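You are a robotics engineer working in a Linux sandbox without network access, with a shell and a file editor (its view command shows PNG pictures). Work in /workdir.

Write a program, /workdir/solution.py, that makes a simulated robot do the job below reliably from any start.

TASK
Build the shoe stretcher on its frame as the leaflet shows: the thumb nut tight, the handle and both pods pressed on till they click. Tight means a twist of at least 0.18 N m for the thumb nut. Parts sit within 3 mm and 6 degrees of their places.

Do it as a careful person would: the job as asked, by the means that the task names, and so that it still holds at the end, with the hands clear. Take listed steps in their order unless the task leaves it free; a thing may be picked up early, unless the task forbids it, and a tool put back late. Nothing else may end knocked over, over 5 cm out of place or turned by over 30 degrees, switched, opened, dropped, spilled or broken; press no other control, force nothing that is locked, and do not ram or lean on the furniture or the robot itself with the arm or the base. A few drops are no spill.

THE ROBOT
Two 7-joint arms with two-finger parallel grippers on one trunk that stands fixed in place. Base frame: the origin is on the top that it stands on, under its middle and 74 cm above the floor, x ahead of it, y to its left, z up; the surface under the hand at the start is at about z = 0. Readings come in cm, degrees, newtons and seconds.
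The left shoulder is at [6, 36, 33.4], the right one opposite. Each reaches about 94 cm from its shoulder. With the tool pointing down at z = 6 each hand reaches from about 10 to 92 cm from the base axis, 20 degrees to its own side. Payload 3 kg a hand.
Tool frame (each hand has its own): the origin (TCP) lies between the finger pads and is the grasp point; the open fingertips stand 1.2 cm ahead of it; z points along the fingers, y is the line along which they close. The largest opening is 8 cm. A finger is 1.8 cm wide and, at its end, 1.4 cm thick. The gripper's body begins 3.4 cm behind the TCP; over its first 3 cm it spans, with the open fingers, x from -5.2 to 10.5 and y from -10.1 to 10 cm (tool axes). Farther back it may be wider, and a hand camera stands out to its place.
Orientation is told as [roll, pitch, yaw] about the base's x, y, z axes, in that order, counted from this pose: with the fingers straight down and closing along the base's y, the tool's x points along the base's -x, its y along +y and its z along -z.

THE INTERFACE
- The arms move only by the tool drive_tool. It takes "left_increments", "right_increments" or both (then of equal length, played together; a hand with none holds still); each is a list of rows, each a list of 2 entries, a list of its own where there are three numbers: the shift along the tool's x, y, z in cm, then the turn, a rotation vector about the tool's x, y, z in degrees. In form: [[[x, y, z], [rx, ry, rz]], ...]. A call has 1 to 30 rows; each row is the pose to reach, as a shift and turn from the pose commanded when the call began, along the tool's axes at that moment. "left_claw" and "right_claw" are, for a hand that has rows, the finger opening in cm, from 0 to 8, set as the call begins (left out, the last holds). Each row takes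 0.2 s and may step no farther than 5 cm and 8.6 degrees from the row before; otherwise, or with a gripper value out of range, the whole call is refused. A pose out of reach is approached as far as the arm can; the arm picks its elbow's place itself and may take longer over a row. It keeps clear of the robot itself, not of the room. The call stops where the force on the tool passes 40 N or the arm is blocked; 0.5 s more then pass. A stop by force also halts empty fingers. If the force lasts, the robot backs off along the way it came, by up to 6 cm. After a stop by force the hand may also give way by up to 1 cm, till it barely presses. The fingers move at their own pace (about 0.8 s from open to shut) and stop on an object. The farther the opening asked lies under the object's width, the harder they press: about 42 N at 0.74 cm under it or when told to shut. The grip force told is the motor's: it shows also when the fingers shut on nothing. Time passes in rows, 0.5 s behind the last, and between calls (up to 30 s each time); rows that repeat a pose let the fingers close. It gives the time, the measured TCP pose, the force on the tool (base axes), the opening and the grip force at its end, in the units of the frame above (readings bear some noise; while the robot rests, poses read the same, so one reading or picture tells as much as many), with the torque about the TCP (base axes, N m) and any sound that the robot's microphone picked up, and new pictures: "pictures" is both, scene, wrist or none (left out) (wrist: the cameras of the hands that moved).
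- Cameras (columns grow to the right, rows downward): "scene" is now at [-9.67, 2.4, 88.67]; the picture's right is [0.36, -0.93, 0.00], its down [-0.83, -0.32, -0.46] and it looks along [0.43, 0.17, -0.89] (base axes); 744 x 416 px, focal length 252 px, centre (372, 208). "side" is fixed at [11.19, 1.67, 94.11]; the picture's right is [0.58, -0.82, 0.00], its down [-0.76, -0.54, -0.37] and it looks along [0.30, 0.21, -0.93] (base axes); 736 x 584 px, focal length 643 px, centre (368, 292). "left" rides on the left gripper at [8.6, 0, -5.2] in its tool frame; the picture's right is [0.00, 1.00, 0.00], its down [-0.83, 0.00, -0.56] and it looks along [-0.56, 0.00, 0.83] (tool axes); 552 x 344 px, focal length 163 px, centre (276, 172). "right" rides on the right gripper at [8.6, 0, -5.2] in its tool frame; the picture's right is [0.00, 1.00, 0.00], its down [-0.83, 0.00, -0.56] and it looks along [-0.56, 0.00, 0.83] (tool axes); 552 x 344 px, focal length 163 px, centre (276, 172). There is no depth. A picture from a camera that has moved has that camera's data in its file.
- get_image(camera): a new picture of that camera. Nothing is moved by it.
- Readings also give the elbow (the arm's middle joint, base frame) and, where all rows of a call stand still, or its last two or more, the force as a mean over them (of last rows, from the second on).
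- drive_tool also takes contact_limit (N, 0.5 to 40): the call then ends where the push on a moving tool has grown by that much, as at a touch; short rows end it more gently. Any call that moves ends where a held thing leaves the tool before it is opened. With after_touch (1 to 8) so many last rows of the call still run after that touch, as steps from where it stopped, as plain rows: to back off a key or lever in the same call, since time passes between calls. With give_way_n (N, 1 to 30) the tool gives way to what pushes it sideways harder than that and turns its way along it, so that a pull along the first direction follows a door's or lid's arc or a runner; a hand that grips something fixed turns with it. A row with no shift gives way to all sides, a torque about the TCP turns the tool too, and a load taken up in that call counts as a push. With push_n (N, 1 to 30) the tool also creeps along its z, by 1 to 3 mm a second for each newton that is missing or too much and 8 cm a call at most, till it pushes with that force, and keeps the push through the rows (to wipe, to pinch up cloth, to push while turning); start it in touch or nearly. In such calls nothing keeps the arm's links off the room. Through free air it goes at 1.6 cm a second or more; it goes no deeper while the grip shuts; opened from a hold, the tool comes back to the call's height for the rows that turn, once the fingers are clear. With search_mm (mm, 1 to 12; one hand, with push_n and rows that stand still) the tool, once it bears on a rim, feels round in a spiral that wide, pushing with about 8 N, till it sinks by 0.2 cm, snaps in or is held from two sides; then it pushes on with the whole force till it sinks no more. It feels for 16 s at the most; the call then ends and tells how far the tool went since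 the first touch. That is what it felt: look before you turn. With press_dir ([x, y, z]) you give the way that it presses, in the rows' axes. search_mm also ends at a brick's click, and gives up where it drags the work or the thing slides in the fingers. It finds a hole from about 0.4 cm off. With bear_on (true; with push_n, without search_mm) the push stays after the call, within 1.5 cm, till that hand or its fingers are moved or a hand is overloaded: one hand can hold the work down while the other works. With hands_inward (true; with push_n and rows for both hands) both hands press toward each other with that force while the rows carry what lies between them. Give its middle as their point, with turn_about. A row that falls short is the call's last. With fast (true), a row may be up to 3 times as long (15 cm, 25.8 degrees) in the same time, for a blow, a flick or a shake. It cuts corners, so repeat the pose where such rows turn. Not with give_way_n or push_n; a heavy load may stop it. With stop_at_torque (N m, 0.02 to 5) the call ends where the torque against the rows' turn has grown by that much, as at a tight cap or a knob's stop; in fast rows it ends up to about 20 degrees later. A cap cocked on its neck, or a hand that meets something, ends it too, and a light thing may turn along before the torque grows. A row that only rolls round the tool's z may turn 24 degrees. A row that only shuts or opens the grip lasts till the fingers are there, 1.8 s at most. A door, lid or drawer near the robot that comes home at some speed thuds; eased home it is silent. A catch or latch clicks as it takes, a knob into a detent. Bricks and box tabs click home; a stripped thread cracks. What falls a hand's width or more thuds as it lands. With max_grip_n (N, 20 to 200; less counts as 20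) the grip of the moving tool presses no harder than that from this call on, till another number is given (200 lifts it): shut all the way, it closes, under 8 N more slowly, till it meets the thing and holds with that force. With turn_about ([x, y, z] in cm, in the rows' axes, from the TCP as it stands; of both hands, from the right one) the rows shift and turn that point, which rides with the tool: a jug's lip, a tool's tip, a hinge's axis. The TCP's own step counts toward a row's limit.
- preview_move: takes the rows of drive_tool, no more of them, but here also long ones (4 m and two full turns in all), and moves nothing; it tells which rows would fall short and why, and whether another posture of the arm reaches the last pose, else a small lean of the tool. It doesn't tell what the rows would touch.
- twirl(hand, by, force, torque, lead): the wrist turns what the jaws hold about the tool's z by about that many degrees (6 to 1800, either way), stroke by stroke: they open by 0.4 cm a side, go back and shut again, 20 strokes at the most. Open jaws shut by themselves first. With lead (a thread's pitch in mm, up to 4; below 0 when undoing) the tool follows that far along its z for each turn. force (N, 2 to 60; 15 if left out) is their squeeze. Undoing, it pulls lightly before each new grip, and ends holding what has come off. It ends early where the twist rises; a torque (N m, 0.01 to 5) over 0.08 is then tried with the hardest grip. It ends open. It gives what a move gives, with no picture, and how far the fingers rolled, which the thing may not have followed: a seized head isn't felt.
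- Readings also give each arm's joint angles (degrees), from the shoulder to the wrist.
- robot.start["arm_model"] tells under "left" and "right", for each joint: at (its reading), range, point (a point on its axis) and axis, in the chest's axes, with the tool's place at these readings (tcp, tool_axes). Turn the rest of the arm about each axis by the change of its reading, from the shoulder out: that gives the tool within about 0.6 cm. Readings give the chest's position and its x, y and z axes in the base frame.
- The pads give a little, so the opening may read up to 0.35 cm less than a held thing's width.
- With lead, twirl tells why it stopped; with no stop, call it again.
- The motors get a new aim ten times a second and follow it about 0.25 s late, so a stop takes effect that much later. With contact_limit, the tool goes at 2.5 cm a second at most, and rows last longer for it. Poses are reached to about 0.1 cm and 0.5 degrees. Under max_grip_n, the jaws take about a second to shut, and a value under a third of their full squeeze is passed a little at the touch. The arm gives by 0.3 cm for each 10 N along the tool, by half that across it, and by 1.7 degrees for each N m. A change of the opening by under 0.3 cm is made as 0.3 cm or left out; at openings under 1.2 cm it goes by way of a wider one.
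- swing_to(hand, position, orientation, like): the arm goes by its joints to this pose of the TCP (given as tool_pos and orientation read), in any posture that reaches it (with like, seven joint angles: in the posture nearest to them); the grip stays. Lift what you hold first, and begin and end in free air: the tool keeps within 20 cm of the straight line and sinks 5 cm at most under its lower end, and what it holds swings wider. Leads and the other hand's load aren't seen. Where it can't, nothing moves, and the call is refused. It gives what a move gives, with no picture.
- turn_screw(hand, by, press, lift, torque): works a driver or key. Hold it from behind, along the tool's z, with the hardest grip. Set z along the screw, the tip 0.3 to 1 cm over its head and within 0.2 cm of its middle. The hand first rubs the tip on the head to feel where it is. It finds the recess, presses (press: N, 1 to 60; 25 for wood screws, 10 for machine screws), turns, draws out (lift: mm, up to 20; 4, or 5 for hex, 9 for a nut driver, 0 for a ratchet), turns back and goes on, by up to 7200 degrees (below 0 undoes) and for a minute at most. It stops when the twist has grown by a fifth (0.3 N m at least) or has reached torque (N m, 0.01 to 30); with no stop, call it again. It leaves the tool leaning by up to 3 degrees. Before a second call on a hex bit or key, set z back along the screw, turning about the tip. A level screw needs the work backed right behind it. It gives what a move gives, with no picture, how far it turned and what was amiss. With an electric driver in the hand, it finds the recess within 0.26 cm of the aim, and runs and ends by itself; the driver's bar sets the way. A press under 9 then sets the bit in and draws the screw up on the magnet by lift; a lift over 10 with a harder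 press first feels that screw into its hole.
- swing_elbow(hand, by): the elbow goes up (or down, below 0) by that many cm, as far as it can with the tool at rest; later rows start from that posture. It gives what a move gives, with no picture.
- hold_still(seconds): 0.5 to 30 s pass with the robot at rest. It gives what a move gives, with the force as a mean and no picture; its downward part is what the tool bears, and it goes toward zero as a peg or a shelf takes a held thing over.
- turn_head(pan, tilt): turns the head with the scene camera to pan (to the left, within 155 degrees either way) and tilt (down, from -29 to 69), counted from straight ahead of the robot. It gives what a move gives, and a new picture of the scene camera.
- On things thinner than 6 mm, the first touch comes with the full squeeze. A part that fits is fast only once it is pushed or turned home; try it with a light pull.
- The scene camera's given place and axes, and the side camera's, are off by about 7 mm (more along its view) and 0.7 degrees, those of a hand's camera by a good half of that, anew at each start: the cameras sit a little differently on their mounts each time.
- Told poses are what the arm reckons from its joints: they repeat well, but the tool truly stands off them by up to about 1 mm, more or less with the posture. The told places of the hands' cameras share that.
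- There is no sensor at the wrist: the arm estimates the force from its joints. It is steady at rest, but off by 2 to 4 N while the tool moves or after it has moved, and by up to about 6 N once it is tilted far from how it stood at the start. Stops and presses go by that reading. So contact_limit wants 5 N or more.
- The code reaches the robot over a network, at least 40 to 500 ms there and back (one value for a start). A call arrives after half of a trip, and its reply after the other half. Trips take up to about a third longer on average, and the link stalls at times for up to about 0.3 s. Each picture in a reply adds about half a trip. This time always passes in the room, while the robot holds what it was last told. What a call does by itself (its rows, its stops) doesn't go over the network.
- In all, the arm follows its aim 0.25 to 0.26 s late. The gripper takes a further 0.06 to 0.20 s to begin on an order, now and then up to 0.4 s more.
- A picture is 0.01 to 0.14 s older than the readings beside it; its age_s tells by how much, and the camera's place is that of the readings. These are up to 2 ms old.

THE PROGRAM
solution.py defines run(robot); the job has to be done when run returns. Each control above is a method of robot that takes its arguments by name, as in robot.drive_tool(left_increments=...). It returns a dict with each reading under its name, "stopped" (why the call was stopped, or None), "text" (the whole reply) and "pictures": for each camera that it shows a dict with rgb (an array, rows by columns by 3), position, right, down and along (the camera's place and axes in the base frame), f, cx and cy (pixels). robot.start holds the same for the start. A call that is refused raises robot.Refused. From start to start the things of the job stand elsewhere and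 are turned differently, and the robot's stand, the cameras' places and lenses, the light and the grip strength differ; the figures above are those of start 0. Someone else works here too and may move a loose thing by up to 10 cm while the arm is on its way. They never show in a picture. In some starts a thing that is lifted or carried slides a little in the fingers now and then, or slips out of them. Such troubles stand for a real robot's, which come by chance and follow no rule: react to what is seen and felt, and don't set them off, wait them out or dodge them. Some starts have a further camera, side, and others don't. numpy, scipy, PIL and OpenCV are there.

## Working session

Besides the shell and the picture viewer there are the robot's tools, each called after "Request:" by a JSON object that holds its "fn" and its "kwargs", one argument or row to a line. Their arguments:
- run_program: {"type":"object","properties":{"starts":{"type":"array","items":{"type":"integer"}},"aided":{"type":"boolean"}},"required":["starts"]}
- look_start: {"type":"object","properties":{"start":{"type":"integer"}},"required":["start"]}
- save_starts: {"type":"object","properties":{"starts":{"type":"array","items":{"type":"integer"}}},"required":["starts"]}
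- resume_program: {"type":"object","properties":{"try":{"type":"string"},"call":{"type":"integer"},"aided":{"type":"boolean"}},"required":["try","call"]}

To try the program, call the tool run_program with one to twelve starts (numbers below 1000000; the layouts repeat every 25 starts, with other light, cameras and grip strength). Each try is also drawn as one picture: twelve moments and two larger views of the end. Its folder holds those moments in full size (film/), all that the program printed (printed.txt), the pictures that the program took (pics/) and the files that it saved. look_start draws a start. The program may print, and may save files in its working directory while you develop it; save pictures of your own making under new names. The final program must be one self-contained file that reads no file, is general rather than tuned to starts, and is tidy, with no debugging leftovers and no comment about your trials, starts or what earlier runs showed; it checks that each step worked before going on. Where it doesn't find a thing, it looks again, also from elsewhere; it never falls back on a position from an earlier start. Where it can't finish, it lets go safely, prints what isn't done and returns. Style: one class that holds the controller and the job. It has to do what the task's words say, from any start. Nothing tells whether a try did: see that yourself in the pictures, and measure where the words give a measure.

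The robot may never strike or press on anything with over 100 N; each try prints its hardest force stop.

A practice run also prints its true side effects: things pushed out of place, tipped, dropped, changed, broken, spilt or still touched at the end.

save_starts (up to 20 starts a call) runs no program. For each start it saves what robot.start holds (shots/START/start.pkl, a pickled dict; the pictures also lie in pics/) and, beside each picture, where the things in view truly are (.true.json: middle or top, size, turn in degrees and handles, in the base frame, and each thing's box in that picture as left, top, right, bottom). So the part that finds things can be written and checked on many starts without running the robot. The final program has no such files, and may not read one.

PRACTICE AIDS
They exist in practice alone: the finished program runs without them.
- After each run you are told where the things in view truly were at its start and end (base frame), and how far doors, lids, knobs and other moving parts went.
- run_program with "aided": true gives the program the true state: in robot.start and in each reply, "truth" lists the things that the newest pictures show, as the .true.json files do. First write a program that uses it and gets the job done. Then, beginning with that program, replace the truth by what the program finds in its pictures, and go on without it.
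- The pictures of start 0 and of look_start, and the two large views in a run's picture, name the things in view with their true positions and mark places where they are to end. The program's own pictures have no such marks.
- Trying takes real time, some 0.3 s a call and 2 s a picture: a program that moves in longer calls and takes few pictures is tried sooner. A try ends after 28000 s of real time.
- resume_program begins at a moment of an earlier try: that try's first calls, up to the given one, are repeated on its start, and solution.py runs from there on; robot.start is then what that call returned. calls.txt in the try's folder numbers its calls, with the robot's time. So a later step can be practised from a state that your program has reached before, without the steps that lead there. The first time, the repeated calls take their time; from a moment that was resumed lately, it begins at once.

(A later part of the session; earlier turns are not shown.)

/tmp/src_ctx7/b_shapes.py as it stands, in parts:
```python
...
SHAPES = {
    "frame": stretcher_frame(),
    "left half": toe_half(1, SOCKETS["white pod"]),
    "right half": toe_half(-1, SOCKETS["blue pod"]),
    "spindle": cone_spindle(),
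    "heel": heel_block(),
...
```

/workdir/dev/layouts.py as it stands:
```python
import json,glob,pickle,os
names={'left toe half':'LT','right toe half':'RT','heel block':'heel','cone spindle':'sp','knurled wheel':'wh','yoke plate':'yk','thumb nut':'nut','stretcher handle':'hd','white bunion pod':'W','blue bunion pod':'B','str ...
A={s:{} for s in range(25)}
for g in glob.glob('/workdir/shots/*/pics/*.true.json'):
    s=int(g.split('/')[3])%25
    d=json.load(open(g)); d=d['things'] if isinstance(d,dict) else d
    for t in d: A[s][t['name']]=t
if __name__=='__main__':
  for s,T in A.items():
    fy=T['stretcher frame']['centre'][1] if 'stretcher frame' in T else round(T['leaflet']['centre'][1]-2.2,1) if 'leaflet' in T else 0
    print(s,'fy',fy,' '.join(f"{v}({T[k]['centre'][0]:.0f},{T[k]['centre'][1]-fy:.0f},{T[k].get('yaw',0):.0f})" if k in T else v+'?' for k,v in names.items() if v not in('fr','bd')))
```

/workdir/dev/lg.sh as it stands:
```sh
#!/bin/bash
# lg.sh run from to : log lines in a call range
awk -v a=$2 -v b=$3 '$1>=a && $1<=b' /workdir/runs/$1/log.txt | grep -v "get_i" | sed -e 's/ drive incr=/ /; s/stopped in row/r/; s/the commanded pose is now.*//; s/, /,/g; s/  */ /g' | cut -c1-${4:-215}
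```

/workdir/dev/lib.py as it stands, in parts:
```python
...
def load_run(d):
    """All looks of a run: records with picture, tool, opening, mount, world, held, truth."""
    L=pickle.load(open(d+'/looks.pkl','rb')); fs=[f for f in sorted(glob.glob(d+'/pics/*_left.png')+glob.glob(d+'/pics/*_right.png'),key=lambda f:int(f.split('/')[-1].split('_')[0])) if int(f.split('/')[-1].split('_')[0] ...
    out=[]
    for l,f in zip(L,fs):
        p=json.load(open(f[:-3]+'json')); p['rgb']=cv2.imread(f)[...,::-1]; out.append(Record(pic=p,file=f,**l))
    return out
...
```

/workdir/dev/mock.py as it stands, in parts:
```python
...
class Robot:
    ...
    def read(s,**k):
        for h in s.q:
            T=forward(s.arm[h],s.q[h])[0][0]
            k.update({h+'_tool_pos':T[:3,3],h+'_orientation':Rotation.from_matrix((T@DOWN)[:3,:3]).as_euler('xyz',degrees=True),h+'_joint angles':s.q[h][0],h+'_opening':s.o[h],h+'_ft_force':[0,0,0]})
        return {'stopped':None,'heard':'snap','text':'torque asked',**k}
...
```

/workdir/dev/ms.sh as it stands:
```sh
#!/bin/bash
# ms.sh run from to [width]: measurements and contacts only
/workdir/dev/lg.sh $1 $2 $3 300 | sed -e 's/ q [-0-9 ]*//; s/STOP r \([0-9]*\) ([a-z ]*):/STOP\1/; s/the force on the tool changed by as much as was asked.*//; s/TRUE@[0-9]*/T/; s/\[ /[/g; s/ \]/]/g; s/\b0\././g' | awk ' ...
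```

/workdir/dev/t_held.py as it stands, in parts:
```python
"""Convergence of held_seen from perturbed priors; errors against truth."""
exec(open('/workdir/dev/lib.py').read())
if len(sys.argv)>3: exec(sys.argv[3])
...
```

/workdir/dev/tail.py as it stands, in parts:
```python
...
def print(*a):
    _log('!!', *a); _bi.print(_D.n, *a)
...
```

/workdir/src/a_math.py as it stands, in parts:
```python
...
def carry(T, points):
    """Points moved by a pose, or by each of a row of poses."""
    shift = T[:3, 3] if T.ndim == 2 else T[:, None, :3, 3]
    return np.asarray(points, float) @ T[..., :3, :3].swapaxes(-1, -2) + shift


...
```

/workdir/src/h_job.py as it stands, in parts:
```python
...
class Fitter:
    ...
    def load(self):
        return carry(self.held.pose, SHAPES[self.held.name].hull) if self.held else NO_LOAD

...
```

```bash
cd /workdir; for d in runs/031* runs/028* runs/03[0]*; do echo -n "${d#runs/}: "; grep -B3 -m1 twirl $d/log.txt | grep "cont=" | tail -1 | sed 's/.*> \[[0-9.]*, [0-9.]*, \([0-9.]*\)\].*/\1/' | tr '\n' ' '; grep twirl $d/log.txt | sed "s/.*> \[[0-9.]*, [0-9.]*, \([0-9.]*\)\].* q [-0-9 ]*\(STOP the [a-z]*\)\?.*rolled': '\([0-9.]*\)'.*/\1 \3 \2;/" | tr '\n' ' '; grep "SEAT nut" $d/log.txt | sed 's/.*off//' | tr '\n' ' ' | sed 's/  */ /g'; echo; done; python - <<'E'
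import pickle
T=dict(pickle.load(open('/workdir/runs/031_start68/texts.pkl','rb')))
print(T[190][:700]); print(T[192][:600])
E
```

```text
031_start53: 8.26 8.06 720.0 ; 7.87 720.0 ; 7.67 720.0 ; 7.62 56.0 STOP the twist;  [0. 0.01 0.02] [0.1 0.1 0. ] TRUE@257 [36.5, 5.5, 6.8] -51.0 0 
031_start56: 8.22 8.32 720.0 ; 8.22 720.0 ; 7.97 720.0 ; 7.82 349.0 STOP the twist;  [ 0.01 -0.01 -0.02] [-0.1 -0.1 -0. ] TRUE@235 [36.5, 25.6, 6.8] 120.0 0 
031_start57: 8.2 7.97 720.0 ; 7.72 720.0 ; 7.66 720.0 ; 7.64 45.0 STOP the twist;  [-0.01 0.01 0.06] [-0.5 0.2 0. ] TRUE@193 [36.5, 15.6, 6.8] 124.0 0 
031_start59: 8.15 7.93 720.0 ; 7.71 720.0 ; 7.53 720.0 ; 7.79 720.0 ; 7.84 126.0 STOP the twist;  [ 0. -0. 0.] [-0.2 0.1 -0. ] TRUE@533 [36.5, 5.6, 6.8] 96.0 0 
031_start63: 8.27 8.07 720.0 ; 7.89 720.0 ; 7.63 720.0 ; 7.59 2.0 STOP the twist;  [ 0.02 -0.01 0.01] [-0.1 0.5 -0. ] TRUE@211 [36.5, 5.6, 6.8] -114.0 0 
031_start64: 8.2 7.95 720.0 ; 7.78 720.0 ; 7.52 720.0 ; 7.57 56.0 STOP the twist;  [0. 0. 0.04] [ 0.3 0.2 -0. ] TRUE@226 [36.5, 10.7, 6.8] -114.0 0 
031_start66: 8.2 7.98 720.0 ; 7.7 720.0 ; 7.64 720.0 ; 7.65 12.0 STOP the twist;  [-0.01 0. 0.02] [-0.2 -0.1 -0. ] TRUE@191 [36.5, 15.7, 6.8] 177.0 0 
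031_start67: 8.6 8.55 720.0 ; 8.4 720.0 ; 8.3 720.0 ; 8.24 44.0 STOP the twist;  [-0. 0.02 0.09] [-0.7 0.5 -0. ] TRUE@430 [36.5, 5.7, 6.8] -25.0 0 
031_start68: 8.22 7.92 720.0 ; 7.6 720.0 ; 7.5 134.0 STOP the force; 7.53 1.0 STOP the twist;  [-0.01 0.01 0.15] [-0.6 0.2 -0. ] TRUE@194 [36.5, 5.7, 7.0] 120.0 0 
031_start70: 
031_start73: 8.2 8.05 720.0 ; 7.78 720.0 ; 7.47 720.0 ; 7.54 12.0 STOP the twist;  [ 0.01 -0. 0.02] [-0.3 0.4 -0. ] TRUE@214 [36.6, 10.7, 6.8] 31.0 0 
031_start74: 
028_start0: 8.26 8.07 720.0 ; 7.81 720.0 ; 7.67 720.0 ; 7.66 41.0 STOP the twist;  [0. 0. 0.05] [-0. -0.1 -0. ] TRUE@198 [42.0, 12.6, 0.7] -20.0 0 [ 0.01 -0. 0.03] [-0. 0.2 0. ] TRUE@239 [36.5, 10.7, 6.8] -44.0 0 
028_start1: 8.43 8.17 290.0 STOP the grip; 8.17 0.0 STOP the jaws; 8.17 0.0 STOP the jaws; 8.18 0.0 STOP the jaws; 8.18 0.0 STOP the jaws; 8.18 0.0 STOP the jaws; 8.15 0.0 STOP the jaws; 8.19 0.0 STOP the jaws;  [ 0. -0.01 1.14] [0. 0.1 0. ] TRUE@219 [36.6, 5.8, 5.1] 151.0 165 [-0.01 -0.01 0.67] [ 0.3 -0.2 0. ] TRUE@220 [36.6, 5.8, 5.1] 151.0 165 [ 0. 0. -0.13] [-0.1 0. -0. ] TRUE@261 [36.6, 5.8, 5.1] 151.0 165 [-0. -0. 0.03] [-0. -0. -0.] TRUE@294 [36.6, 5.8, 5.1] 151.0 165 [-0. 0. -0.] [ 0.1 -0. -0. ] TRUE@326 [36.6, 5.8, 5.1] 151.0 165 [-0.01 -0. 0.87] [ 0.1 -0.1 -0. ] TRUE@334 [36.6, 5.8, 5.1] 151.0 165 [ 0. -0. 0.43] [0.1 0.1 0. ] TRUE@367 [36.6, 5.8, 5.1] 151.0 165 
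028_start12: 8.39 8.17 720.0 ; 8.0 720.0 ; 7.75 720.0 ; 7.53 330.0 ; 7.54 255.0 STOP the twist;  [ 0. -0.01 -0.05] [ 0.2 -0.3 -0. ] TRUE@233 [36.5, 5.6, 6.8] -166.0 0 
028_start19: 8.18 8.01 720.0 ; 7.75 720.0 ; 7.52 720.0 ; 7.56 58.0 STOP the twist;  [-0. -0.01 0.01] [-0. -0. 0.] TRUE@188 [36.5, 5.6, 6.8] 116.0 0 
028_start2: 8.32 8.04 720.0 ; 7.89 720.0 ; 7.68 720.0 ; 7.71 63.0 STOP the twist;  [-0. -0.01 -0.03] [ 0.4 0.4 -0. ] TRUE@211 [36.5, 5.6, 6.8] 174.0 0 
028_start5: 8.37 8.15 720.0 ; 7.78 720.0 ; 7.58 720.0 ; 7.7 621.0 STOP the twist;  [-0.01 -0.01 -0.03] [ 0.1 -0.1 -0. ] TRUE@198 [36.5, 5.6, 6.8] 158.0 0 
030_start14: 
clock: 414.7
left_tool_pos: [36.41, 5.59, 7.5]
left_orientation: [-0.2, -0.3, -123.4]
left_ft_force: [-0.4, 0.6, -0.8]
left_moment: [0.08, 0.08, 0.38]
left_opening: 2.38
left_grip_force: 19.7
left_joint angles: [8.2, 15.6, 32.0, 149.1, -24.4, 19.4, -61.0]
left_elbow: [20.51, 29.51, 62.01]
right_tool_pos: [40.48, -53.67, 36.15]
right_orientation: [0.4, -0.8, -1.2]
right_ft_force: [-0.1, 0.0, 0.0]
right_moment: [0.06, 0.11, 0.12]
right_opening: 1.4
right_grip_force: 0.0
right_joint angles: [-41.6, -30.8, 12.6, 144.0, 7.8, 65.9, -32.7]
right_elbow: [0.28, -28.49, 64.69]
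chest position: [0.0, -0.0, 33.41]
chest axes: [[1.0, 0.0, 0.0], [0.0, 1.0, 0.0], [0.0, 0.0, 1.0]]
head pan, tilt: [23.7, 61.5
clock: 427.2
left_tool_pos: [36.44, 5.54, 7.53]
left_orientation: [-0.2, -0.3, -127.5]
left_ft_force: [0.4, -0.2, -0.7]
left_mean force: [0.45, -0.16, -0.7]
left_moment: [0.02, 0.01, 0.12]
left_opening: 3.78
left_grip_force: 0.0
left_joint angles: [7.4, 15.7, 32.8, 149.0, -25.1, 19.6, -64.5]
left_elbow: [20.58, 29.6, 61.89]
right_tool_pos: [40.47, -53.67, 36.15]
right_orientation: [0.4, -0.8, -1.2]
right_ft_force: [-0.3, 0.0, 0.1]
right_mean force: [-0.21, 0.08, 0.1]
right_moment: [0.05, 0.12, 0.11]
right_opening: 1.4
right_grip_force: 0.0
right_joint angles: [-41.6, -30.8, 12.6, 144.0, 7.8, 6grep: runs/030_start14/log.txt: No such file or directory
grep: runs/030_start14/log.txt: No such file or directory
grep: runs/030_start14/log.txt: No such file or directory
```

```bash
cd /workdir; dev/lg.sh 031_start70 100 122 250; python - <<'E'
import pickle
T=dict(pickle.load(open('/workdir/runs/031_start70/texts.pkl','rb')))
for n in range(102,118):
    if n in T:
        x=[l for l in T[n].split('\n') if not l.startswith(('left_','right_','chest','head','clock'))]
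        if x: print(n,' | '.join(x)[:420])
E
```

```text
100 198 . L 4 > [38.78,22.15,10.76] [0.0,0.1,-90.2] F [1.2,0.7,-0.4] o 4.05 q 80 -4 -61 163 -13 18 -58 
101 198 SEAT left half s0.87 off [ 0.03 0.02 -0.05] [ 0.3 -0.2 0. ] TRUE@101 [38.8,23.4,3.6] -90.0 0
101 198 PLAN right half right mount c1.1 take [15.69 17.94 1.69] 0,0,-82 put [34.27 20.56 6. ] 0,0,-90 w5.3 n20 0.5s
102 202 . L 8 > [41.01,21.18,25.09] [0.0,0.1,-90.2] F [-0.4,0.8,0.1] o 4.05 q 66 -31 -45 154 -27 52 -46 
103 204 . L swing > [44.88,39.37,28.68] [0.0,0.1,-60.0] F [-0.2,-0.1,0.1] o 4.05 q 34 -30 -38 150 -22 57 -47 
104 206 . L swing > [39.41,57.07,32.41] [0.5,0.0,-30.1] F [-0.3,-0.4,-0.6] o 4.05 q 4 -32 -34 146 -20 62 -45 
105 207 . L swing > [26.3,69.89,36.26] [0.1,-0.3,-0.7] F [-0.4,0.9,-0.2] o 4.05 q -24 -33 -30 142 -17 68 -45 
106 210 . R 3 > [40.44,-53.64,36.22] [0.4,-0.7,-0.9] F [-1.1,0.4,-0.3] o 8.0 q -41 -30 12 143 7 66 -33 
107 213 . R swing > [52.77,-21.29,27.72] [12.0,4.8,140.6] F [-0.3,-2.1,-0.9] o 8.0 q -13 -2 34 127 -10 62 -114 
108 216 . R swing > [31.99,17.95,25.04] [0.2,-0.3,-81.5] F [0.4,0.5,-1.5] o 8.0 q 7 26 62 112 -28 58 -195 
109 218 . R 12 claw=5.4 > [15.89,18.05,8.49] [0.2,-0.2,-81.6] F [0.0,-0.6,-0.1] o 5.4 q 29 37 48 124 -46 39 -167 {'right hand out of reach,approached as far as the arm can': "row 11 (row 11: the arm would meet the robot's body; short by 0.3 cm and 0.
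110 220 . R 2 claw=5.4 > [15.92,18.04,8.51] [0.2,-0.2,-81.6] F [0.0,-0.6,-0.2] o 5.4 q 29 37 48 124 -46 39 -168 {'right hand out of reach,approached as far as the arm can': "row 2 (row 2: the arm would meet the robot's body; short by 2.3 cm and 0.0 d
111 222 . R 10 > [31.92,17.86,25.02] [0.4,0.0,-81.6] F [-0.1,-0.3,-0.7] o 5.4 q 7 26 62 112 -28 57 -195 
112 223 . R swing > [31.99,17.91,25.01] [0.4,-0.1,-81.6] F [-0.1,-0.2,-1.0] o 5.4 q 7 26 62 112 -28 57 -195 
113 226 . R 12 claw=5.4 > [15.85,17.96,8.59] [0.1,-0.2,-81.7] F [-0.8,-0.5,-1.1] o 5.4 q 29 36 48 124 -45 39 -168 {'right hand out of reach,approached as far as the arm can': "row 11 (row 11: the arm would meet the robot's body; short by 0.3 cm and 0
114 227 . R 2 claw=5.4 > [15.87,17.95,8.6] [0.0,-0.1,-81.7] F [-0.8,-0.3,-1.0] o 5.4 q 29 36 48 124 -45 39 -168 {'right hand out of reach,approached as far as the arm can': "row 2 (row 2: the arm would meet the robot's body; short by 2.4 cm and 0.0 d
115 230 . R 10 > [31.93,17.98,24.97] [-0.1,-0.2,-81.7] F [-0.8,-0.8,-2.0] o 5.4 q 7 26 62 112 -28 58 -195 
116 231 . R swing > [31.93,17.9,24.99] [0.0,-0.2,-81.7] F [-1.1,-0.8,-1.9] o 5.4 q 7 26 62 112 -28 58 -195 
117 234 . R 12 claw=5.4 > [16.03,18.05,8.5] [0.5,0.0,-81.7] F [0.7,-0.1,-0.2] o 5.4 q 29 36 48 124 -46 39 -167 {'right hand out of reach,approached as far as the arm can': "row 11 (row 11: the arm would meet the robot's body; short by 0.3 cm and 0.0 
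117 234 !! Trying again: no way to a pose was found.
117 234 PLAN right half right mount c1.1 take [15.69 17.94 1.69] 0,0,-82 put [34.27 20.56 6. ] 0,0,-90 w5.3 n20 0.5s
118 235 . R 2 claw=5.4 > [15.95,17.92,8.49] [0.4,0.0,-81.7] F [0.3,0.2,-0.8] o 5.4 q 29 36 48 124 -46 39 -167 {'right hand out of reach,approached as far as the arm can': "row 2 (row 2: the arm would meet the robot's body; short by 2.3 cm and 0.0 deg
119 238 . R 10 > [31.96,18.03,25.05] [0.4,0.0,-81.7] F [-1.2,0.3,0.2] o 5.4 q 7 26 62 112 -28 57 -195 
120 239 . R swing > [32.02,17.93,25.04] [0.4,0.0,-81.7] F [-1.2,0.6,0.2] o 5.4 q 7 26 62 112 -28 57 -195 
121 242 . R 12 claw=5.4 > [15.82,17.87,8.53] [0.0,-0.2,-81.7] F [0.1,0.7,-0.8] o 5.4 q 29 36 48 124 -45 39 -168 {'right hand out of reach,approached as far as the arm can': "row 11 (row 11: the arm would meet the robot's body; short by 0.3 cm and 0.0
122 243 . R 2 claw=5.4 > [15.83,17.87,8.52] [0.0,-0.2,-81.7] F [0.3,0.1,-0.6] o 5.4 q 29 36 48 124 -45 39 -168 {'right hand out of reach,approached as far as the arm can': "row 2 (row 2: the arm would meet the robot's body; short by 2.3 cm and 0.0 de
102 left joints allow a turn about the tool's z of: [190.0, -180.0]
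106 right joints allow a turn about the tool's z of: [200.0, -240.0]
109 right hand out of reach, approached as far as the arm can: row 11 (row 11: the arm would meet the robot's body; short by 0.3 cm and 0.0 degrees) | right joints allow a turn about the tool's z of: [50.0, 0.0]
110 right hand out of reach, approached as far as the arm can: row 2 (row 2: the arm would meet the robot's body; short by 2.3 cm and 0.0 degrees) | right joints allow a turn about the tool's z of: [50.0, 0.0]
111 right joints allow a turn about the tool's z of: [330.0, -30.0]
113 right hand out of reach, approached as far as the arm can: row 11 (row 11: the arm would meet the robot's body; short by 0.3 cm and 0.0 degrees) | right joints allow a turn about the tool's z of: [50.0, 0.0]
114 right hand out of reach, approached as far as the arm can: row 2 (row 2: the arm would meet the robot's body; short by 2.4 cm and 0.0 degrees) | right joints allow a turn about the tool's z of: [50.0, 0.0]
115 right joints allow a turn about the tool's z of: [330.0, -30.0]
117 right hand out of reach, approached as far as the arm can: row 11 (row 11: the arm would meet the robot's body; short by 0.3 cm and 0.0 degrees) | right joints allow a turn about the tool's z of: [240.0, 0.0]
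```

```bash
cd /workdir; dev/ms.sh 031_start74 10 190 150 | grep -v "cont=" | head -60
```

```text
 21 34 SEE left half 2.16 [52.32 25.87 2.21] hd -90 up [-. . 1.] 9 T [52.3,25.9,2.2] -90.0 0
 21 34 SEE right half 2.31 [30.24 20.85 2.24] hd -90 up [. . 1.] 9 T [30.2,20.9,2.2] -90.0 0
 21 34 SEE heel 2.07 [10.52 65.62 2.21] hd 62 up [-. . 1.] 9 T [10.4,65.6,2.2] 64.0 0
 21 34 SEE spindle 1.76 [21. 44.33 2.66] hd -84 up [. . 1.] 9 T [21.0,44.3,2.6] 96.0 90
 21 34 SEE wheel 2.28 [47.21 57.32 3.37] hd -84 up [-. . 1.] 9 T [47.2,57.5,3.4] 98.0 90
 21 34 SEE nut 2.32 [37.95 65.88 .68] hd 74 up [-1. . .] 9 T [38.0,66.0,.7] 145.0 0
 21 34 SEE yoke 2.37 [48.01 51.16 1.72] hd -82 up [-. . 1.] 9 T [48.1,51.2,1.8] -82.0 0
 21 34 SEE handle 2.23 [19.43 57.96 2.59] hd -84 up [. -. 1.] 9 T [19.4,58.0,2.6] 96.0 92
 21 34 SEE white pod 2.28 [27.49 54.56 .8] hd 176 up [-. . 1.] 9 T [27.4,54.7,.8] -3.0 90
 21 34 SEE blue pod 2.10 [43.94 16.2 1.04] hd 99 up [.84 -.07 .53] 9 T [43.7,15.9,.8] 30.0 90
 21 34 PLAN heel left mount c5.6 take [11.05 66.6 3.4] 0,15,62 put [36.49 45.79 4.78] 0,15,-90 w7.5 n32 1.6s
 21 34 PLAN heel None 1.6s
 21 34 PLAN nut left mount c0.6 take [37.95 65.87 1.48] 0,0,94 put [36.49 35.55 7.61] 0,0,90 w3.6 n23 2.0s
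 21 34 PLAN nut None 2.0s
 21 34 PLAN white pod left stage c11.2 take [27.8 54.54 1.58] 0,15,-4 put [25.56 67. 1.57] 0,15,0 w2.6 n19 1.3s
 21 34 PLAN white pod left stage c7.9 take [28.65 54.48 1.52] 0,12,-4 put [29.41 63.5 1.51] 0,12,0 w2.8 n18 2.5s
 24 59 SEE white pod 2.24 [27.43 54.62 .8] hd 176 up [-. -. 1.] 1 T [27.4,54.7,.8] -3.0 90
 24 59 SEE white pod 2.24 [27.43 54.62 .8] hd 176 up [-. -. 1.] 1 T [27.4,54.7,.8] -3.0 90
 27 65 . L 1 claw=.0 > [28.61,54.59,1.52] [.1,11.7,-3.8] F [.7,.8,.1] o 1.44
 31 69 MEAS white pod s0.78 slid [.08 .03 -. .35 .25 -1.17] miss [12.03 -31.16 .36] [.5 -90. .1] fr [-. .01 -.04] c [28.11 63.53 2.82] T [28.2,63.5,2.
 35 76 PLAN blue pod left right c6.1 take [43.97 16.04 1.77] 0,-10,101 put [44. 17.28 1.54] 0,48,90 w3.0 n24 2.2s
 35 76 PLAN blue pod None 2.2s
 35 76 PLAN left half left shove c16.3 take [55.13 25.87 3.21] 0,-15,0 put [47.13 25.87 3.21] 0,-15,0 w4.9 n12 2.4s
 37 85 SEE left half 2.15 [52.33 25.88 2.17] hd -90 up [. . 1.] 1 T [52.3,25.9,2.2] -90.0 0
 37 85 SEE left half 2.15 [52.33 25.88 2.17] hd -90 up [. . 1.] 1 T [52.3,25.9,2.2] -90.0 0
 48 107 SEE left half 2.41 [45.23 25.44 2.19] hd -90 up [. . 1.] 2 T [45.2,25.4,2.2] -90.0 0
 48 107 PLAN left half left mount c0.0 take [45.27 24.23 1.99] 0,0,-90 put [38.86 32.1 6.31] 0,0,-90 w5.5 n17 .3s
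 50 111 SEE left half 2.33 [45.23 25.44 2.18] hd -91 up [. -. 1.] 1 T [45.2,25.4,2.2] -90.0 0
 50 111 SEE left half 2.33 [45.23 25.44 2.18] hd -91 up [. -. 1.] 1 T [45.2,25.4,2.2] -90.0 0
 53 118 . L 1 claw=.0 > [45.28,24.18,1.99] [-.1,-.5,-90.5] F [-.4,1.1,.5] o 3.55
 57 122 MEAS left half s0.84 slid [.07 .1 .02 .13 .03 -.74] miss [-.03 -.08 -5.93] [-.1 -.5 -.6] fr [-. .02 -.03] c [38.91 33.42 9.49] T [38.9,33.4,9.
 59 124 MEAS left half s0.82 slid [.07 .1 .02 .03 .06 -.74] miss [.04 .04 -5.24] [-.2 -.4 -.6] fr [.02 .04 -.05] c [38.85 33.32 8.79] T [38.8,33.3,8.9
 61 127 MEAS left half s0.84 slid [.07 .09 .02 .05 .06 -.69] miss [-.02 .04 -4.3] [-.2 -.5 -.6] fr [-.01 .05 -.06] c [38.88 33.33 7.83] T [38.9,33.3,7
 63 130 MEAS left half s0.80 slid [.07 .09 .02 -.03 .03 -.65] miss [-.03 .03 -2.95] [-.1 -.3 -.5] fr [.01 .04 -.07] c [38.9 33.33 6.49] T [38.9,33.3,6
 65 132 SEAT left half s0.87 off [-.03 -.04 -.02] [-.2 -. -.] T [38.8,33.3,3.6] -90.0 0
 66 132 SEAT left half s0.87 off [-.03 -.04 -.01] [-.1 -.1 -.] T [38.8,33.3,3.6] -90.0 0
 68 136 SEAT left half s0.88 off [-.02 -.02 -.03] [-.1 -. -.] T [38.8,33.3,3.6] -90.0 0
 68 136 PLAN right half left mount c3.5 take [30.2 19.64 2.24] 0,15,-90 put [34.1 32.14 6.49] 0,15,-90 w5.5 n18 1.2s
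 72 146 SEE right half 2.49 [30.21 20.9 2.19] hd -89 up [-. . 1.] 1 T [30.2,20.9,2.2] -90.0 0
 72 146 SEE right half 2.49 [30.21 20.9 2.19] hd -89 up [-. . 1.] 1 T [30.2,20.9,2.2] -90.0 0
 75 153 . L 1 claw=.0 > [30.1,19.62,2.14] [-.2,14.7,-89.3] F [-.1,.2,.3] o 3.47
 79 157 MEAS right half s0.78 slid [.15 -.1 .03 -.5 .01 .84] miss [.01 -.13 -5.96] [-.1 .4 .6] fr [-. . -.02] c [34.07 33.49 9.53] T [34.1,33.4,9.6] -
 81 159 MEAS right half s0.78 slid [.15 -.1 .03 -.5 -.07 .83] miss [-.09 .03 -5.2] [. .4 1.] fr [.01 -.02 -.] c [34.15 33.32 8.8] T [34.1,33.3,8.8] -9
 83 162 MEAS right half s0.80 slid [.15 -.1 .03 -.49 -.05 .84] miss [-.04 -.04 -5.25] [-.1 -. -.] fr [-.02 -.04 -.04] c [34.17 33.36 8.81] T [34.2,33.
 85 165 MEAS right half s0.84 slid [.15 -.1 .04 -.62 -.02 .9] miss [.03 .01 -4.29] [-.1 .1 .1] fr [.01 .02 -.04] c [34.12 33.36 7.84] T [34.1,33.3,7.9
 87 168 MEAS right half s0.86 slid [.15 -.11 .04 -.71 .02 .95] miss [.02 .01 -2.93] [-.2 .1 .1] fr [-.01 .01 -.07] c [34.1 33.35 6.45] T [34.1,33.3,6.
 89 170 SEAT right half s0.91 off [-.02 .01 -.] [-.2 .1 .2] T [34.2,33.4,3.6] -90.0 0
 90 170 SEAT right half s0.91 off [-.02 . .01] [-.1 . .2] T [34.2,33.4,3.6] -90.0 0
 92 174 SEAT right half s0.91 off [-.01 .01 -.01] [-.2 .1 .3] T [34.2,33.4,3.6] -90.0 0
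 92 174 PLAN spindle left mount c7.3 take [20.2 51.84 3.55] 0,30,96 put [36.44 53.75 4.71] 0,30,90 w2.3 n18 3.9s
 95 186 SEE spindle 1.53 [20.98 44.37 2.65] hd -84 up [-. . 1.] 1 T [21.0,44.3,2.6] 96.0 90
 95 186 SEE spindle 1.73 [20.86 45.48 2.65] hd -84 up [-. . 1.] 1 T [21.0,44.3,2.6] 96.0 90
 95 186 !! Trying again: the spindle is no longer where it was seen.
121 237 SEE spindle 1.78 [21.03 44.32 2.65] hd -84 up [. -. 1.] 9 T [21.0,44.3,2.6] 96.0 90
121 237 PLAN spindle left mount c7.3 take [20.25 51.83 3.55] 0,30,96 put [36.44 53.75 4.71] 0,30,90 w2.3 n18 4.7s
124 253 SEE spindle 1.55 [20.99 44.38 2.65] hd -83 up [-. . 1.] 1 T [21.0,44.3,2.6] 96.0 90
124 253 SEE spindle 1.77 [21.18 42.65 2.65] hd -83 up [. . 1.] 1 T [21.0,44.3,2.6] 96.0 90
127 259 . L 1 claw=.0 > [20.14,51.93,3.55] [.1,30.0,96.2] F [-1.9,1.9,1.5] o .7
131 264 MEAS spindle s0.24 slid [.13 .03 -.1 .34 .49 -.98] miss [.05 -.07 -3.05] [.3 . -.6] fr [.11 -.02 -.05] c [36.46 46.25 6.78] T [34.5,46.8,4.1] 
136 276 MEAS spindle s0.46 slid [.16 .02 .05 .61 -6.77 -.72] miss [15.05 1.6 .81] [-7.2 . -6.4] fr [.11 -.04 -.09] c [21.04 44.5 3.43] T [21.0,44.5,2.
```

```bash
cd /workdir; export OMP_NUM_THREADS=1; python - <<'E'
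import pickle
T=dict(pickle.load(open('/workdir/runs/031_start66/texts.pkl','rb')))
for n in range(305,313):
    if n in T:
        x=[l for l in T[n].split('\n') if not l.startswith(('right_','chest','head','clock','left_joint','left_grip','left_open'))]
        print(n,' | '.join(x)[:640])
E
sed -n 306,313p runs/031_start66/calls.txt | cut -c1-200; dev/ms.sh 031_start67 284 345 170 | head -40
```

```text
305 left_tool_pos: [26.32, 69.91, 36.2] | left_orientation: [0.0, -0.1, -0.7] | left_ft_force: [-0.3, 0.3, -0.8] | left_mean force: [-0.33, 0.37, -0.74] | left_moment: [-0.1, 0.0, -0.04] | left_elbow: [-5.79, 34.99, 63.79] | right joints allow a turn about the tool's z of: [10.0, -320.0]
306 left_tool_pos: [26.34, 69.89, 36.19] | left_orientation: [-0.1, -0.1, -0.7] | left_ft_force: [-0.1, 0.4, -0.8] | left_moment: [-0.11, 0.02, -0.03] | left_elbow: [-5.79, 34.99, 63.79]
307 left_tool_pos: [26.32, 69.9, 36.2] | left_orientation: [0.0, -0.1, -0.7] | left_ft_force: [0.2, 0.3, -1.0] | left_moment: [-0.09, 0.05, -0.04] | left_elbow: [-5.79, 34.99, 63.79]
308 left_tool_pos: [26.33, 69.91, 36.2] | left_orientation: [0.0, -0.1, -0.7] | left_ft_force: [0.1, 0.1, -1.1] | left_moment: [-0.07, 0.03, -0.04] | left_elbow: [-5.79, 34.99, 63.79]
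309 left_tool_pos: [51.63, 43.22, 5.78] | left_orientation: [0.1, 29.9, -40.1] | left_ft_force: [0.3, 0.0, -2.4] | left_moment: [-0.02, 0.08, 0.08] | left_elbow: [27.21, 36.07, 58.3] | left joints allow a turn about the tool's z of: [200.0, -200.0] | stops so far: 1, the hardest at 40 N | stopped in row 17 (left hand): the force on the tool passed its limit at 40 N (the readings are from after the stop); the commanded pose is now the measured one
310 left_tool_pos: [51.68, 43.18, 25.1] | left_orientation: [0.1, 29.9, -40.2] | left_ft_force: [-0.6, 0.3, -1.9] | left_mean force: [-0.76, 0.31, -1.76] | left_moment: [-0.13, -0.04, -0.17] | left_elbow: [16.49, 36.11, 64.28] | left joints allow a turn about the tool's z of: [170.0, -150.0] | stops so far: 1, the hardest at 40 N
311 left_tool_pos: [51.63, 43.29, 24.96] | left_orientation: [0.0, 29.9, -40.2] | left_ft_force: [-0.2, 0.3, -1.6] | left_moment: [-0.11, -0.04, -0.08] | left_elbow: [16.49, 36.11, 64.28] | stops so far: 1, the hardest at 40 N
312 left_tool_pos: [51.57, 43.24, 5.54] | left_orientation: [0.1, 30.0, -39.6] | left_ft_force: [0.5, -0.2, -1.3] | left_moment: [0.03, 0.03, 0.06] | left_elbow: [27.41, 36.1, 58.1] | left joints allow a turn about the tool's z of: [200.0, -200.0] | stops so far: 1, the hardest at 40 N
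306 733.8 s swing_to
307 736.0 s swing_to
308 738.1 s swing_to
309 742.7 s drive_tool
310 745.7 s drive_tool
311 746.7 s swing_to
312 749.7 s drive_tool
313 750.0 s get_image
284 599 SEE spindle 1.64 [26.91 22.07 2.65] hd -80 up [-. -. 1.] 1 T [27.0,22.1,2.6] 78.0 90
284 599 SEE spindle 1.71 [26.98 22.09 2.65] hd -81 up [-. -. 1.] 1 T [27.0,22.1,2.6] 78.0 90
286 604 . R 9 cont=10 > [27.0,21.54,3.28] [.3,.0,-80.4] F [-2.2,.1,-.5] o 2.45
287 605 . R 1 claw=.0 > [27.0,21.54,3.29] [.3,.0,-80.4] F [-2.3,.3,-.5] o .72
291 609 MEAS spindle s0.62 slid [-.01 .01 .03 .34 .27 .5] miss [-.15 -.15 -2.71] [-.3 . .1] fr [-.07 -.14 .02] c [36.67 16.34 6.55] T [36.7,16.3,6.5] 19.0 90
293 611 MEAS spindle s0.60 slid [-.02 -.05 .87 1.35 1.07 .63] miss [.09 -. -1.25] [-1.1 . .3] fr [-.06 -.13 .01] c [36.45 16.2 5.14] T [36.5,16.2,6.0] 18.0 90
295 613 MEAS spindle s0.61 slid [-.03 -.06 .85 1.61 1.94 .8] miss [.09 -.03 -2.15] [-.9 . .4] fr [-.06 -.14 .03] c [36.47 16.21 6.05] T [36.5,16.2,6.8] 43.0 91
297 615 MEAS spindle s0.64 slid [-.03 -.06 .9 1.67 1.44 .7] miss [-.04 -.01 -2.1] [.6 -. -.1] fr [-.07 -.13 .01] c [36.53 16.21 5.87] T [36.6,16.2,6.7] 60.0 92
299 617 MEAS spindle s0.61 slid [-.01 -.06 .91 1.68 .33 .64] miss [-.01 .02 -2.24] [1.2 -. -.2] fr [-.05 -.14 .04] c [36.52 16.16 5.99] T [36.6,16.2,6.8] 52.0 92
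300 621 . R 11 cont=7 > [36.56,15.71,5.98] [-.1,-1.5,-89.4] F [-1.3,-.8,-1.7] o .72
301 621 MEAS spindle s0.67 slid [-.02 -.06 .93 1.74 1.15 .71] miss [. -.03 -.63] [.3 -. -.2] fr [-.09 -.15 .02] c [36.48 16.21 4.43] T [36.6,16.2,5.3] 52.0 92
302 624 . R 3 cont=9 > [36.55,15.71,5.32] [-.1,-1.5,-89.4] F [-1.1,-.4,-2.5] o .72
303 624 MEAS spindle s0.66 slid [.01 -.07 1.13 1.8 -2.34 .34] miss [. -.03 -.05] [3.9 -. -.6] fr [-.07 -.15 -.03] c [36.46 16.2 3.54] T [36.5,16.2,4.7] 52.0 92
306 628 SEAT spindle s0.55 off [-.02 -.01 -.01] [-.1 . -.] T [36.5,16.2,3.8] -180.0 90
306 628 PLAN heel left mount c1.6 take [38.37 34.54 3.2] 0,0,128 put [36.56 15.96 4.6] 0,0,-90 w7.5 n31 .5s
314 649 SEE heel 1.56 [39.06 33.89 2.2] hd 128 up [. -. 1.] 1 T [39.1,33.7,2.2] 124.0 0
314 649 SEE heel 1.56 [39.06 33.89 2.21] hd 127 up [-. -. 1.] 1 T [39.1,33.7,2.2] 124.0 0
316 654 . L 9 cont=10 > [38.39,34.7,3.22] [-.2,-.3,127.5] F [-.5,1.8,1.9] o 7.45
317 656 . L 1 claw=.0 > [38.38,34.71,3.22] [-.2,-.3,127.5] F [-.4,1.8,1.9] o 5.44
321 663 MEAS heel s0.63 slid [.24 .06 -.33 .29 1.74 2.56] miss [-.17 -.38 -5.56] [-1.7 -.2 2.6] fr [-.06 -.04 .02] c [36.68 17.36 9.18] T [36.6,17.2,8.7] -94.0 0
323 665 MEAS heel s0.65 slid [.3 .06 -.39 .42 1.18 3.48] miss [-.07 -.05 -4.48] [.4 -.1 1.1] fr [-.1 . .08] c [36.54 17.15 8.15] T [36.5,16.9,7.7] -91.0 1
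325 667 MEAS heel s0.65 slid [.31 .05 -.4 .53 1.08 3.91] miss [.03 .09 -4.69] [.4 .3 .1] fr [-.08 .02 .06] c [36.44 17.03 8.35] T [36.4,16.8,7.9] -90.0 2
327 669 MEAS heel s0.66 slid [.32 .05 -.41 .59 .99 4.12] miss [-.03 -.09 -4.43] [.5 .2 .4] fr [-.12 -. .06] c [36.46 17.19 8.09] T [36.5,16.9,7.6] -90.0 2
329 671 MEAS heel s0.66 slid [.32 .05 -.4 .59 1.01 4.25] miss [.01 .06 -4.62] [.5 .2 .5] fr [-.11 .03 .06] c [36.44 17.07 8.29] T [36.4,16.8,7.8] -90.0 2
330 674 . L 7 cont=7 > [36.45,15.62,7.84] [.8,-1.5,-86.5] F [-.4,1.0,1.2] o 5.44
331 674 MEAS heel s0.63 slid [.23 .05 -.32 1.27 4.21 4.16] miss [.02 -.07 -3.54] [-2.7 -.5 .5] fr [-.08 -.02 .08] c [36.48 17.03 7.21] T [36.4,16.8,6.8] -90.0 1
332 679 . L 12 cont=9 > [36.4,15.69,4.7] [.7,-1.6,-86.5] F [-.6,1.7,2.1] o 5.44STOP12 
333 679 MEAS heel s0.55 slid [.24 .04 -.31 1.24 4.28 4.] miss [.05 -.11 -.48] [-2.7 -.6 .3] fr [-.11 .01 -.02] c [36.42 17.11 4.06] T [36.4,16.9,3.6] -90.0 1
334 681 . L 2 cont=14 > [36.41,15.69,4.69] [.7,-1.6,-86.5] F [-.5,1.4,.7] o 5.44STOP2 
335 681 MEAS heel s0.57 slid [.25 .04 -.31 1.09 4.1 3.87] miss [.05 -.1 -.43] [-2.5 -.4 .2] fr [-.1 .03 .02] c [36.43 17.11 4.04] T [36.4,16.9,3.6] -90.0 1
338 685 SEAT heel s0.65 off [-.03 . .39] [.1 -.3 .1] T [36.4,16.9,3.6] -90.0 0
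339 688 . L 2 claw=.0 > [36.49,17.07,9.4] [-.1,.2,-90.4] F [-1.5,-.6,-.2] o .0
340 690 . L 6 cont=8 > [36.51,17.17,7.33] [.0,-.3,-89.9] F [.1,.7,1.5] o .0
341 692 . L 12 cont=15 > [36.5,17.15,7.03] [.0,-.2,-89.9] F [.1,1.8,2.5] o .0STOP3 
343 693 SEAT heel s0.64 off [-.01 .01 .46] [-.2 -.4 .5] T [36.4,16.9,3.6] -90.0 0
344 696 . L 2 claw=.0 > [36.5,17.01,9.4] [-.2,-.1,-90.4] F [-.4,1.2,1.1] o .0
345 698 . L 6 cont=8 > [36.44,17.12,7.38] [-.2,.0,-90.4] F [-.2,1.1,1.1] o .0
```

```bash
cd /workdir; export OMP_NUM_THREADS=1; cat dev/t_held.py | head -30; cat > dev/t_slide.py <<'E'
"""t_slide.py glob: true slides of held parts in the tool frame, and the errors of the logged measurements."""
exec(open('/workdir/dev/lib.py').read())
import re
for d in sorted(glob.glob('/workdir/runs/'+sys.argv[1])):
    try: L=pickle.load(open(d+'/looks.pkl','rb'))
    except Exception: continue
    last=None; o=''
    for l in L:
        h=l['held']
        if not h or h['name'] not in l['truth']: continue
        n=h['name']; c=np.array(l['truth'][n]['centre']); g=h['grip']
        nominal=carry(getattr(g,'holds',inv(g.tool)),SHAPES[n].centre); true=carry(inv(l['tool']),c); bel=carry(h['pose'],SHAPES[n].centre)
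        if norm(true-nominal)>.33 or norm(true-bel)>.33:
            s='%s@%d true %s bel %s; '%(n,l['n'],(true-nominal).round(1),(bel-nominal).round(1))
            if last is None or last[0]!=n or norm(last[1]-true)>.25 or norm(last[2]-bel)>.25: o+=s
            last=(n,true,bel)
    print(d[14:],o.replace('  ',' ').replace('0.','.'))
E
python dev/t_slide.py "0[23][178]*"
```

```text
"""Convergence of held_seen from perturbed priors; errors against truth."""
exec(open('/workdir/dev/lib.py').read())
if len(sys.argv)>3: exec(sys.argv[3])
rng=np.random.default_rng(0); R={}
for d in sorted(glob.glob('/workdir/runs/'+sys.argv[1])):
    seen=Counter()
    for l in load_run(d):
        if not l.held or not any(k in l.held['name'] for k in sys.argv[2].split(',')): continue
        n=l.held['name']; seen[n]+=1
        if seen[n]%3!=1 or n not in l.truth: continue
        v=view_of(l); T0=l.tool@l.held['pose']
        fits=[held_seen(n,T0,l.world,v)]
        for k in range(3): fits.append(held_seen(n,fits[-1][1],l.world,v))
        s,T=max(fits,key=lambda f:f[0]); L=PARTS[n].lead; errs=[]
        for k in range(3):
            P=l.tool@nudge(rng.normal(size=6)*(.08,.05,0.05,1.2,3,1)+(0,0,-.4*rng.integers(0,2),0,0,0))@inv(l.tool)@T
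            errs.append(norm((carry(held_seen(n,P,l.world,v)[1],L)-carry(T,L))[:2]))
        e=carry(fits[0][1],SHAPES[n].centre)-l.truth[n]['centre']
        R.setdefault(n,[]).append([fits[0][0],s,*e,*errs])
for n,r in R.items():
    r=np.array(r); print(n,len(r),'sup',r[:,:2].mean(0),'min %.2f'%r[:,0].min(),'rms',np.sqrt((r[:,2:5]**2).mean(0)),'lead err pct',np.percentile(r[:,5:],[50,90,100]))
027_start1 
027_start10 white pod@262 true [ .1 .1 -. ] bel [-.3 .  .1]; blue pod@299 true [-.  .1 -.1] bel [-.4 .  . ]; 
027_start12 
027_start19 
027_start2 
027_start8 right half@85 true [ .2 -.1 .3] bel [-. -.1 . ]; right half@87 true [ .2 -.1 .3] bel [ .1 -.1 .3]; 
028_start0 heel@170 true [ .2 -.  .7] bel [. . .1]; heel@172 true [ .2 -.  .6] bel [.2 . .6]; 
028_start1 nut@172 true [ .1 . -.2] bel [-.3 .  .1]; nut@197 true [ .1 -. -.2] bel [-.1 .  .1]; 
028_start12 right half@84 true [ .1 -.2 .3] bel [ .1 -.1 .2]; spindle@141 true [-.  .1 . ] bel [-.  . -.3]; handle@285 true [ .3 -. -.1] bel [ .1 -. -.1]; 
028_start19 
028_start2 
028_start5 spindle@126 true [-.1 .  .1] bel [ .  . -.3]; 
031_start53 spindle@159 true [ .2 -.1 . ] bel [ . -. -.5]; 
031_start56 white pod@289 true [-.3 -.1 -. ] bel [ .1 . -. ]; blue pod@400 true [-.5 -.  .2] bel [ .1 -.  . ]; 
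031_start57 spindle@121 true [ .1 .1 -. ] bel [ .1 -.1 .4]; white pod@279 true [-.3 .1 .1] bel [.1 . . ]; 
031_start59 white pod@584 true [ .4 -.1 -.1] bel [ .  .1 -. ]; 
031_start63 
031_start64 
031_start66 
031_start67 right half@193 true [-.1 -.  .1] bel [ .1 -.1 -.4]; spindle@295 true [-. -.  .1] bel [-. -.1 .9]; heel@323 true [.1 .1 . ] bel [ .3 .1 -.4]; yoke@397 true [ .1 -.  . ] bel [ .1 . -.4]; nut@417 true [-.  .  .4] bel [ .1 . -. ]; wheel@439 true [ .4 -. -. ] bel [ .1 . -.1]; handle@460 true [-.  .  .4] bel [-.3 -.2 .3]; handle@464 true [-.1 -.  .4] bel [-.5 -.1 .4]; handle@672 true [. . .3] bel [.1 . . ]; 
031_start68 
031_start70 
031_start73 spindle@125 true [.1 . . ] bel [ .1 -. -.4]; 
031_start74 spindle@131 true [-1.6 1.9 1.9] bel [ .1 -.  . ]; spindle@136 true [-.9 -.1 1.6] bel [ .2 -.1 -.1]; 
```

```bash
cd /workdir; export OMP_NUM_THREADS=1; cat dev/t_plan.py | head -40; sed -n 60,171p src/b_shapes.py | cut -c1-200 | grep -n -A9 '"spindle"\|"rest"\|"nut"\|def pod\|"frame"' | head -90
```

```text
exec(open('/workdir/dev/lib.py').read())
from layouts import A
S=pickle.load(open('/workdir/shots/0/start.pkl','rb')); arms=[arm_of(S,h) for h in ('left','right')]
def layout(s):
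    W={TN[k]:true_pose(TN[k],t) for k,t in A[s].items() if k in TN}
    if 'frame' not in W: W['frame']=pose((36.5,(lambda y:y if y>0 else y+55)(A[s]['leaflet']['centre'][1]-2.2),0),yaw=-90)
    W['rest']=at_height(W['spindle'],0); W['board']=at_height(W['yoke'],0); W['wheel']=W['board']@pose((-6.4,0,3.4))
    return W
def desc(m): return '%.1f'%m.cost+(' [%s > %s n%d]'%(ori(m.take),ori(m.put),len(m.path)) if V else '')
def ori(T): return ','.join('%d'%round(x) for x in Rotation.from_matrix((T@DOWN)[:3,:3]).as_euler('xyz',degrees=True))
if __name__=='__main__':
  V=len(sys.argv)>2
  for s in eval(sys.argv[1]):
    W=layout(s); o=[]; t=time.time()
    for n in ('heel','nut','white pod','blue pod'):
        m=early_move(arms,n,W)
        if m: W[n]=m.end; o.append(n[:2]+' EARLY '+desc(m))
    for n in PARTS:
        m=next_move(arms,n,W)
        if m and not m.mounting: W[n]=m.end; o.append(n[:2]+' ST '+desc(m)); m=next_move(arms,n,W)
        else: o.append(n[:2]+' '+(desc(m) if m else 'XXX'))
        W[n]=seat_of(n,W)
    print(s,'|'.join(o),'%.0fs'%(time.time()-t),flush=True)
96:    "frame": stretcher_frame(),
97-    "left half": toe_half(1, SOCKETS["white pod"]),
98-    "right half": toe_half(-1, SOCKETS["blue pod"]),
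99:    "spindle": cone_spindle(),
100-    "heel": heel_block(),
101-    "yoke": mesh({"steel": [prism(mirrored([-1.91, -0.52, 1.93], [2.24, 2.26, 0.69]), -0.15, 0.15)]},
102-                 [rim(-1.14, 1.6, 0.15, 0.325), rim(-1.14, -1.6, 0.15, 0.325), rim(1.06, 0, 0.15, 0.34)]),
103:    "nut": round_part("brass", [(1.27, -0.7), (1.27, 0.26), (0.66, 0.26), (0.66, 0.7)], [(0.3, -0.7), (0.3, 0.7)]),
104-    "wheel": round_part("red", [(1.92, -0.7), (1.92, 0.7)], [(0.45, -0.7), (0.45, 0.7)]),
105-    "handle": round_part("black", [(0.5, -2.31), (0.92, -2.16), (1.15, -1.98), (1.23, -1.75), (1.23, 2.33)], [(0.41, 2.33)]),
106-    "white pod": round_part("white", POD),
107-    "blue pod": round_part("blue", POD),
108:    "rest": mesh({"wood": [box(-16.7, 9.4, -2.6, 2.6, 0, 0.4), box(-14.5, -12.1, -1.6, 1.6, 0.4, 2.1)]
109-                  + [box(*span, -0.8, 0.8, 0.4, 2.3) for span in ((-6.6, -5.6), (1.9, 2.9), (6.4, 7.2))]}),
110-    "board": mesh({"wood": [box(-8.9, 16.1, -3, 3, 0, 0.4), box(-7.5, -5.3, -1.3, 1.3, 0.4, 2), box(-1, 0.6, -0.8, 0.8, 0.4, 1.6)]
111-                   + [lathe([(0.7, 0.4), (0.7, 2.1)], (x, 0, 0)) for x in (9.6, 14.2)]}),
112-}
```

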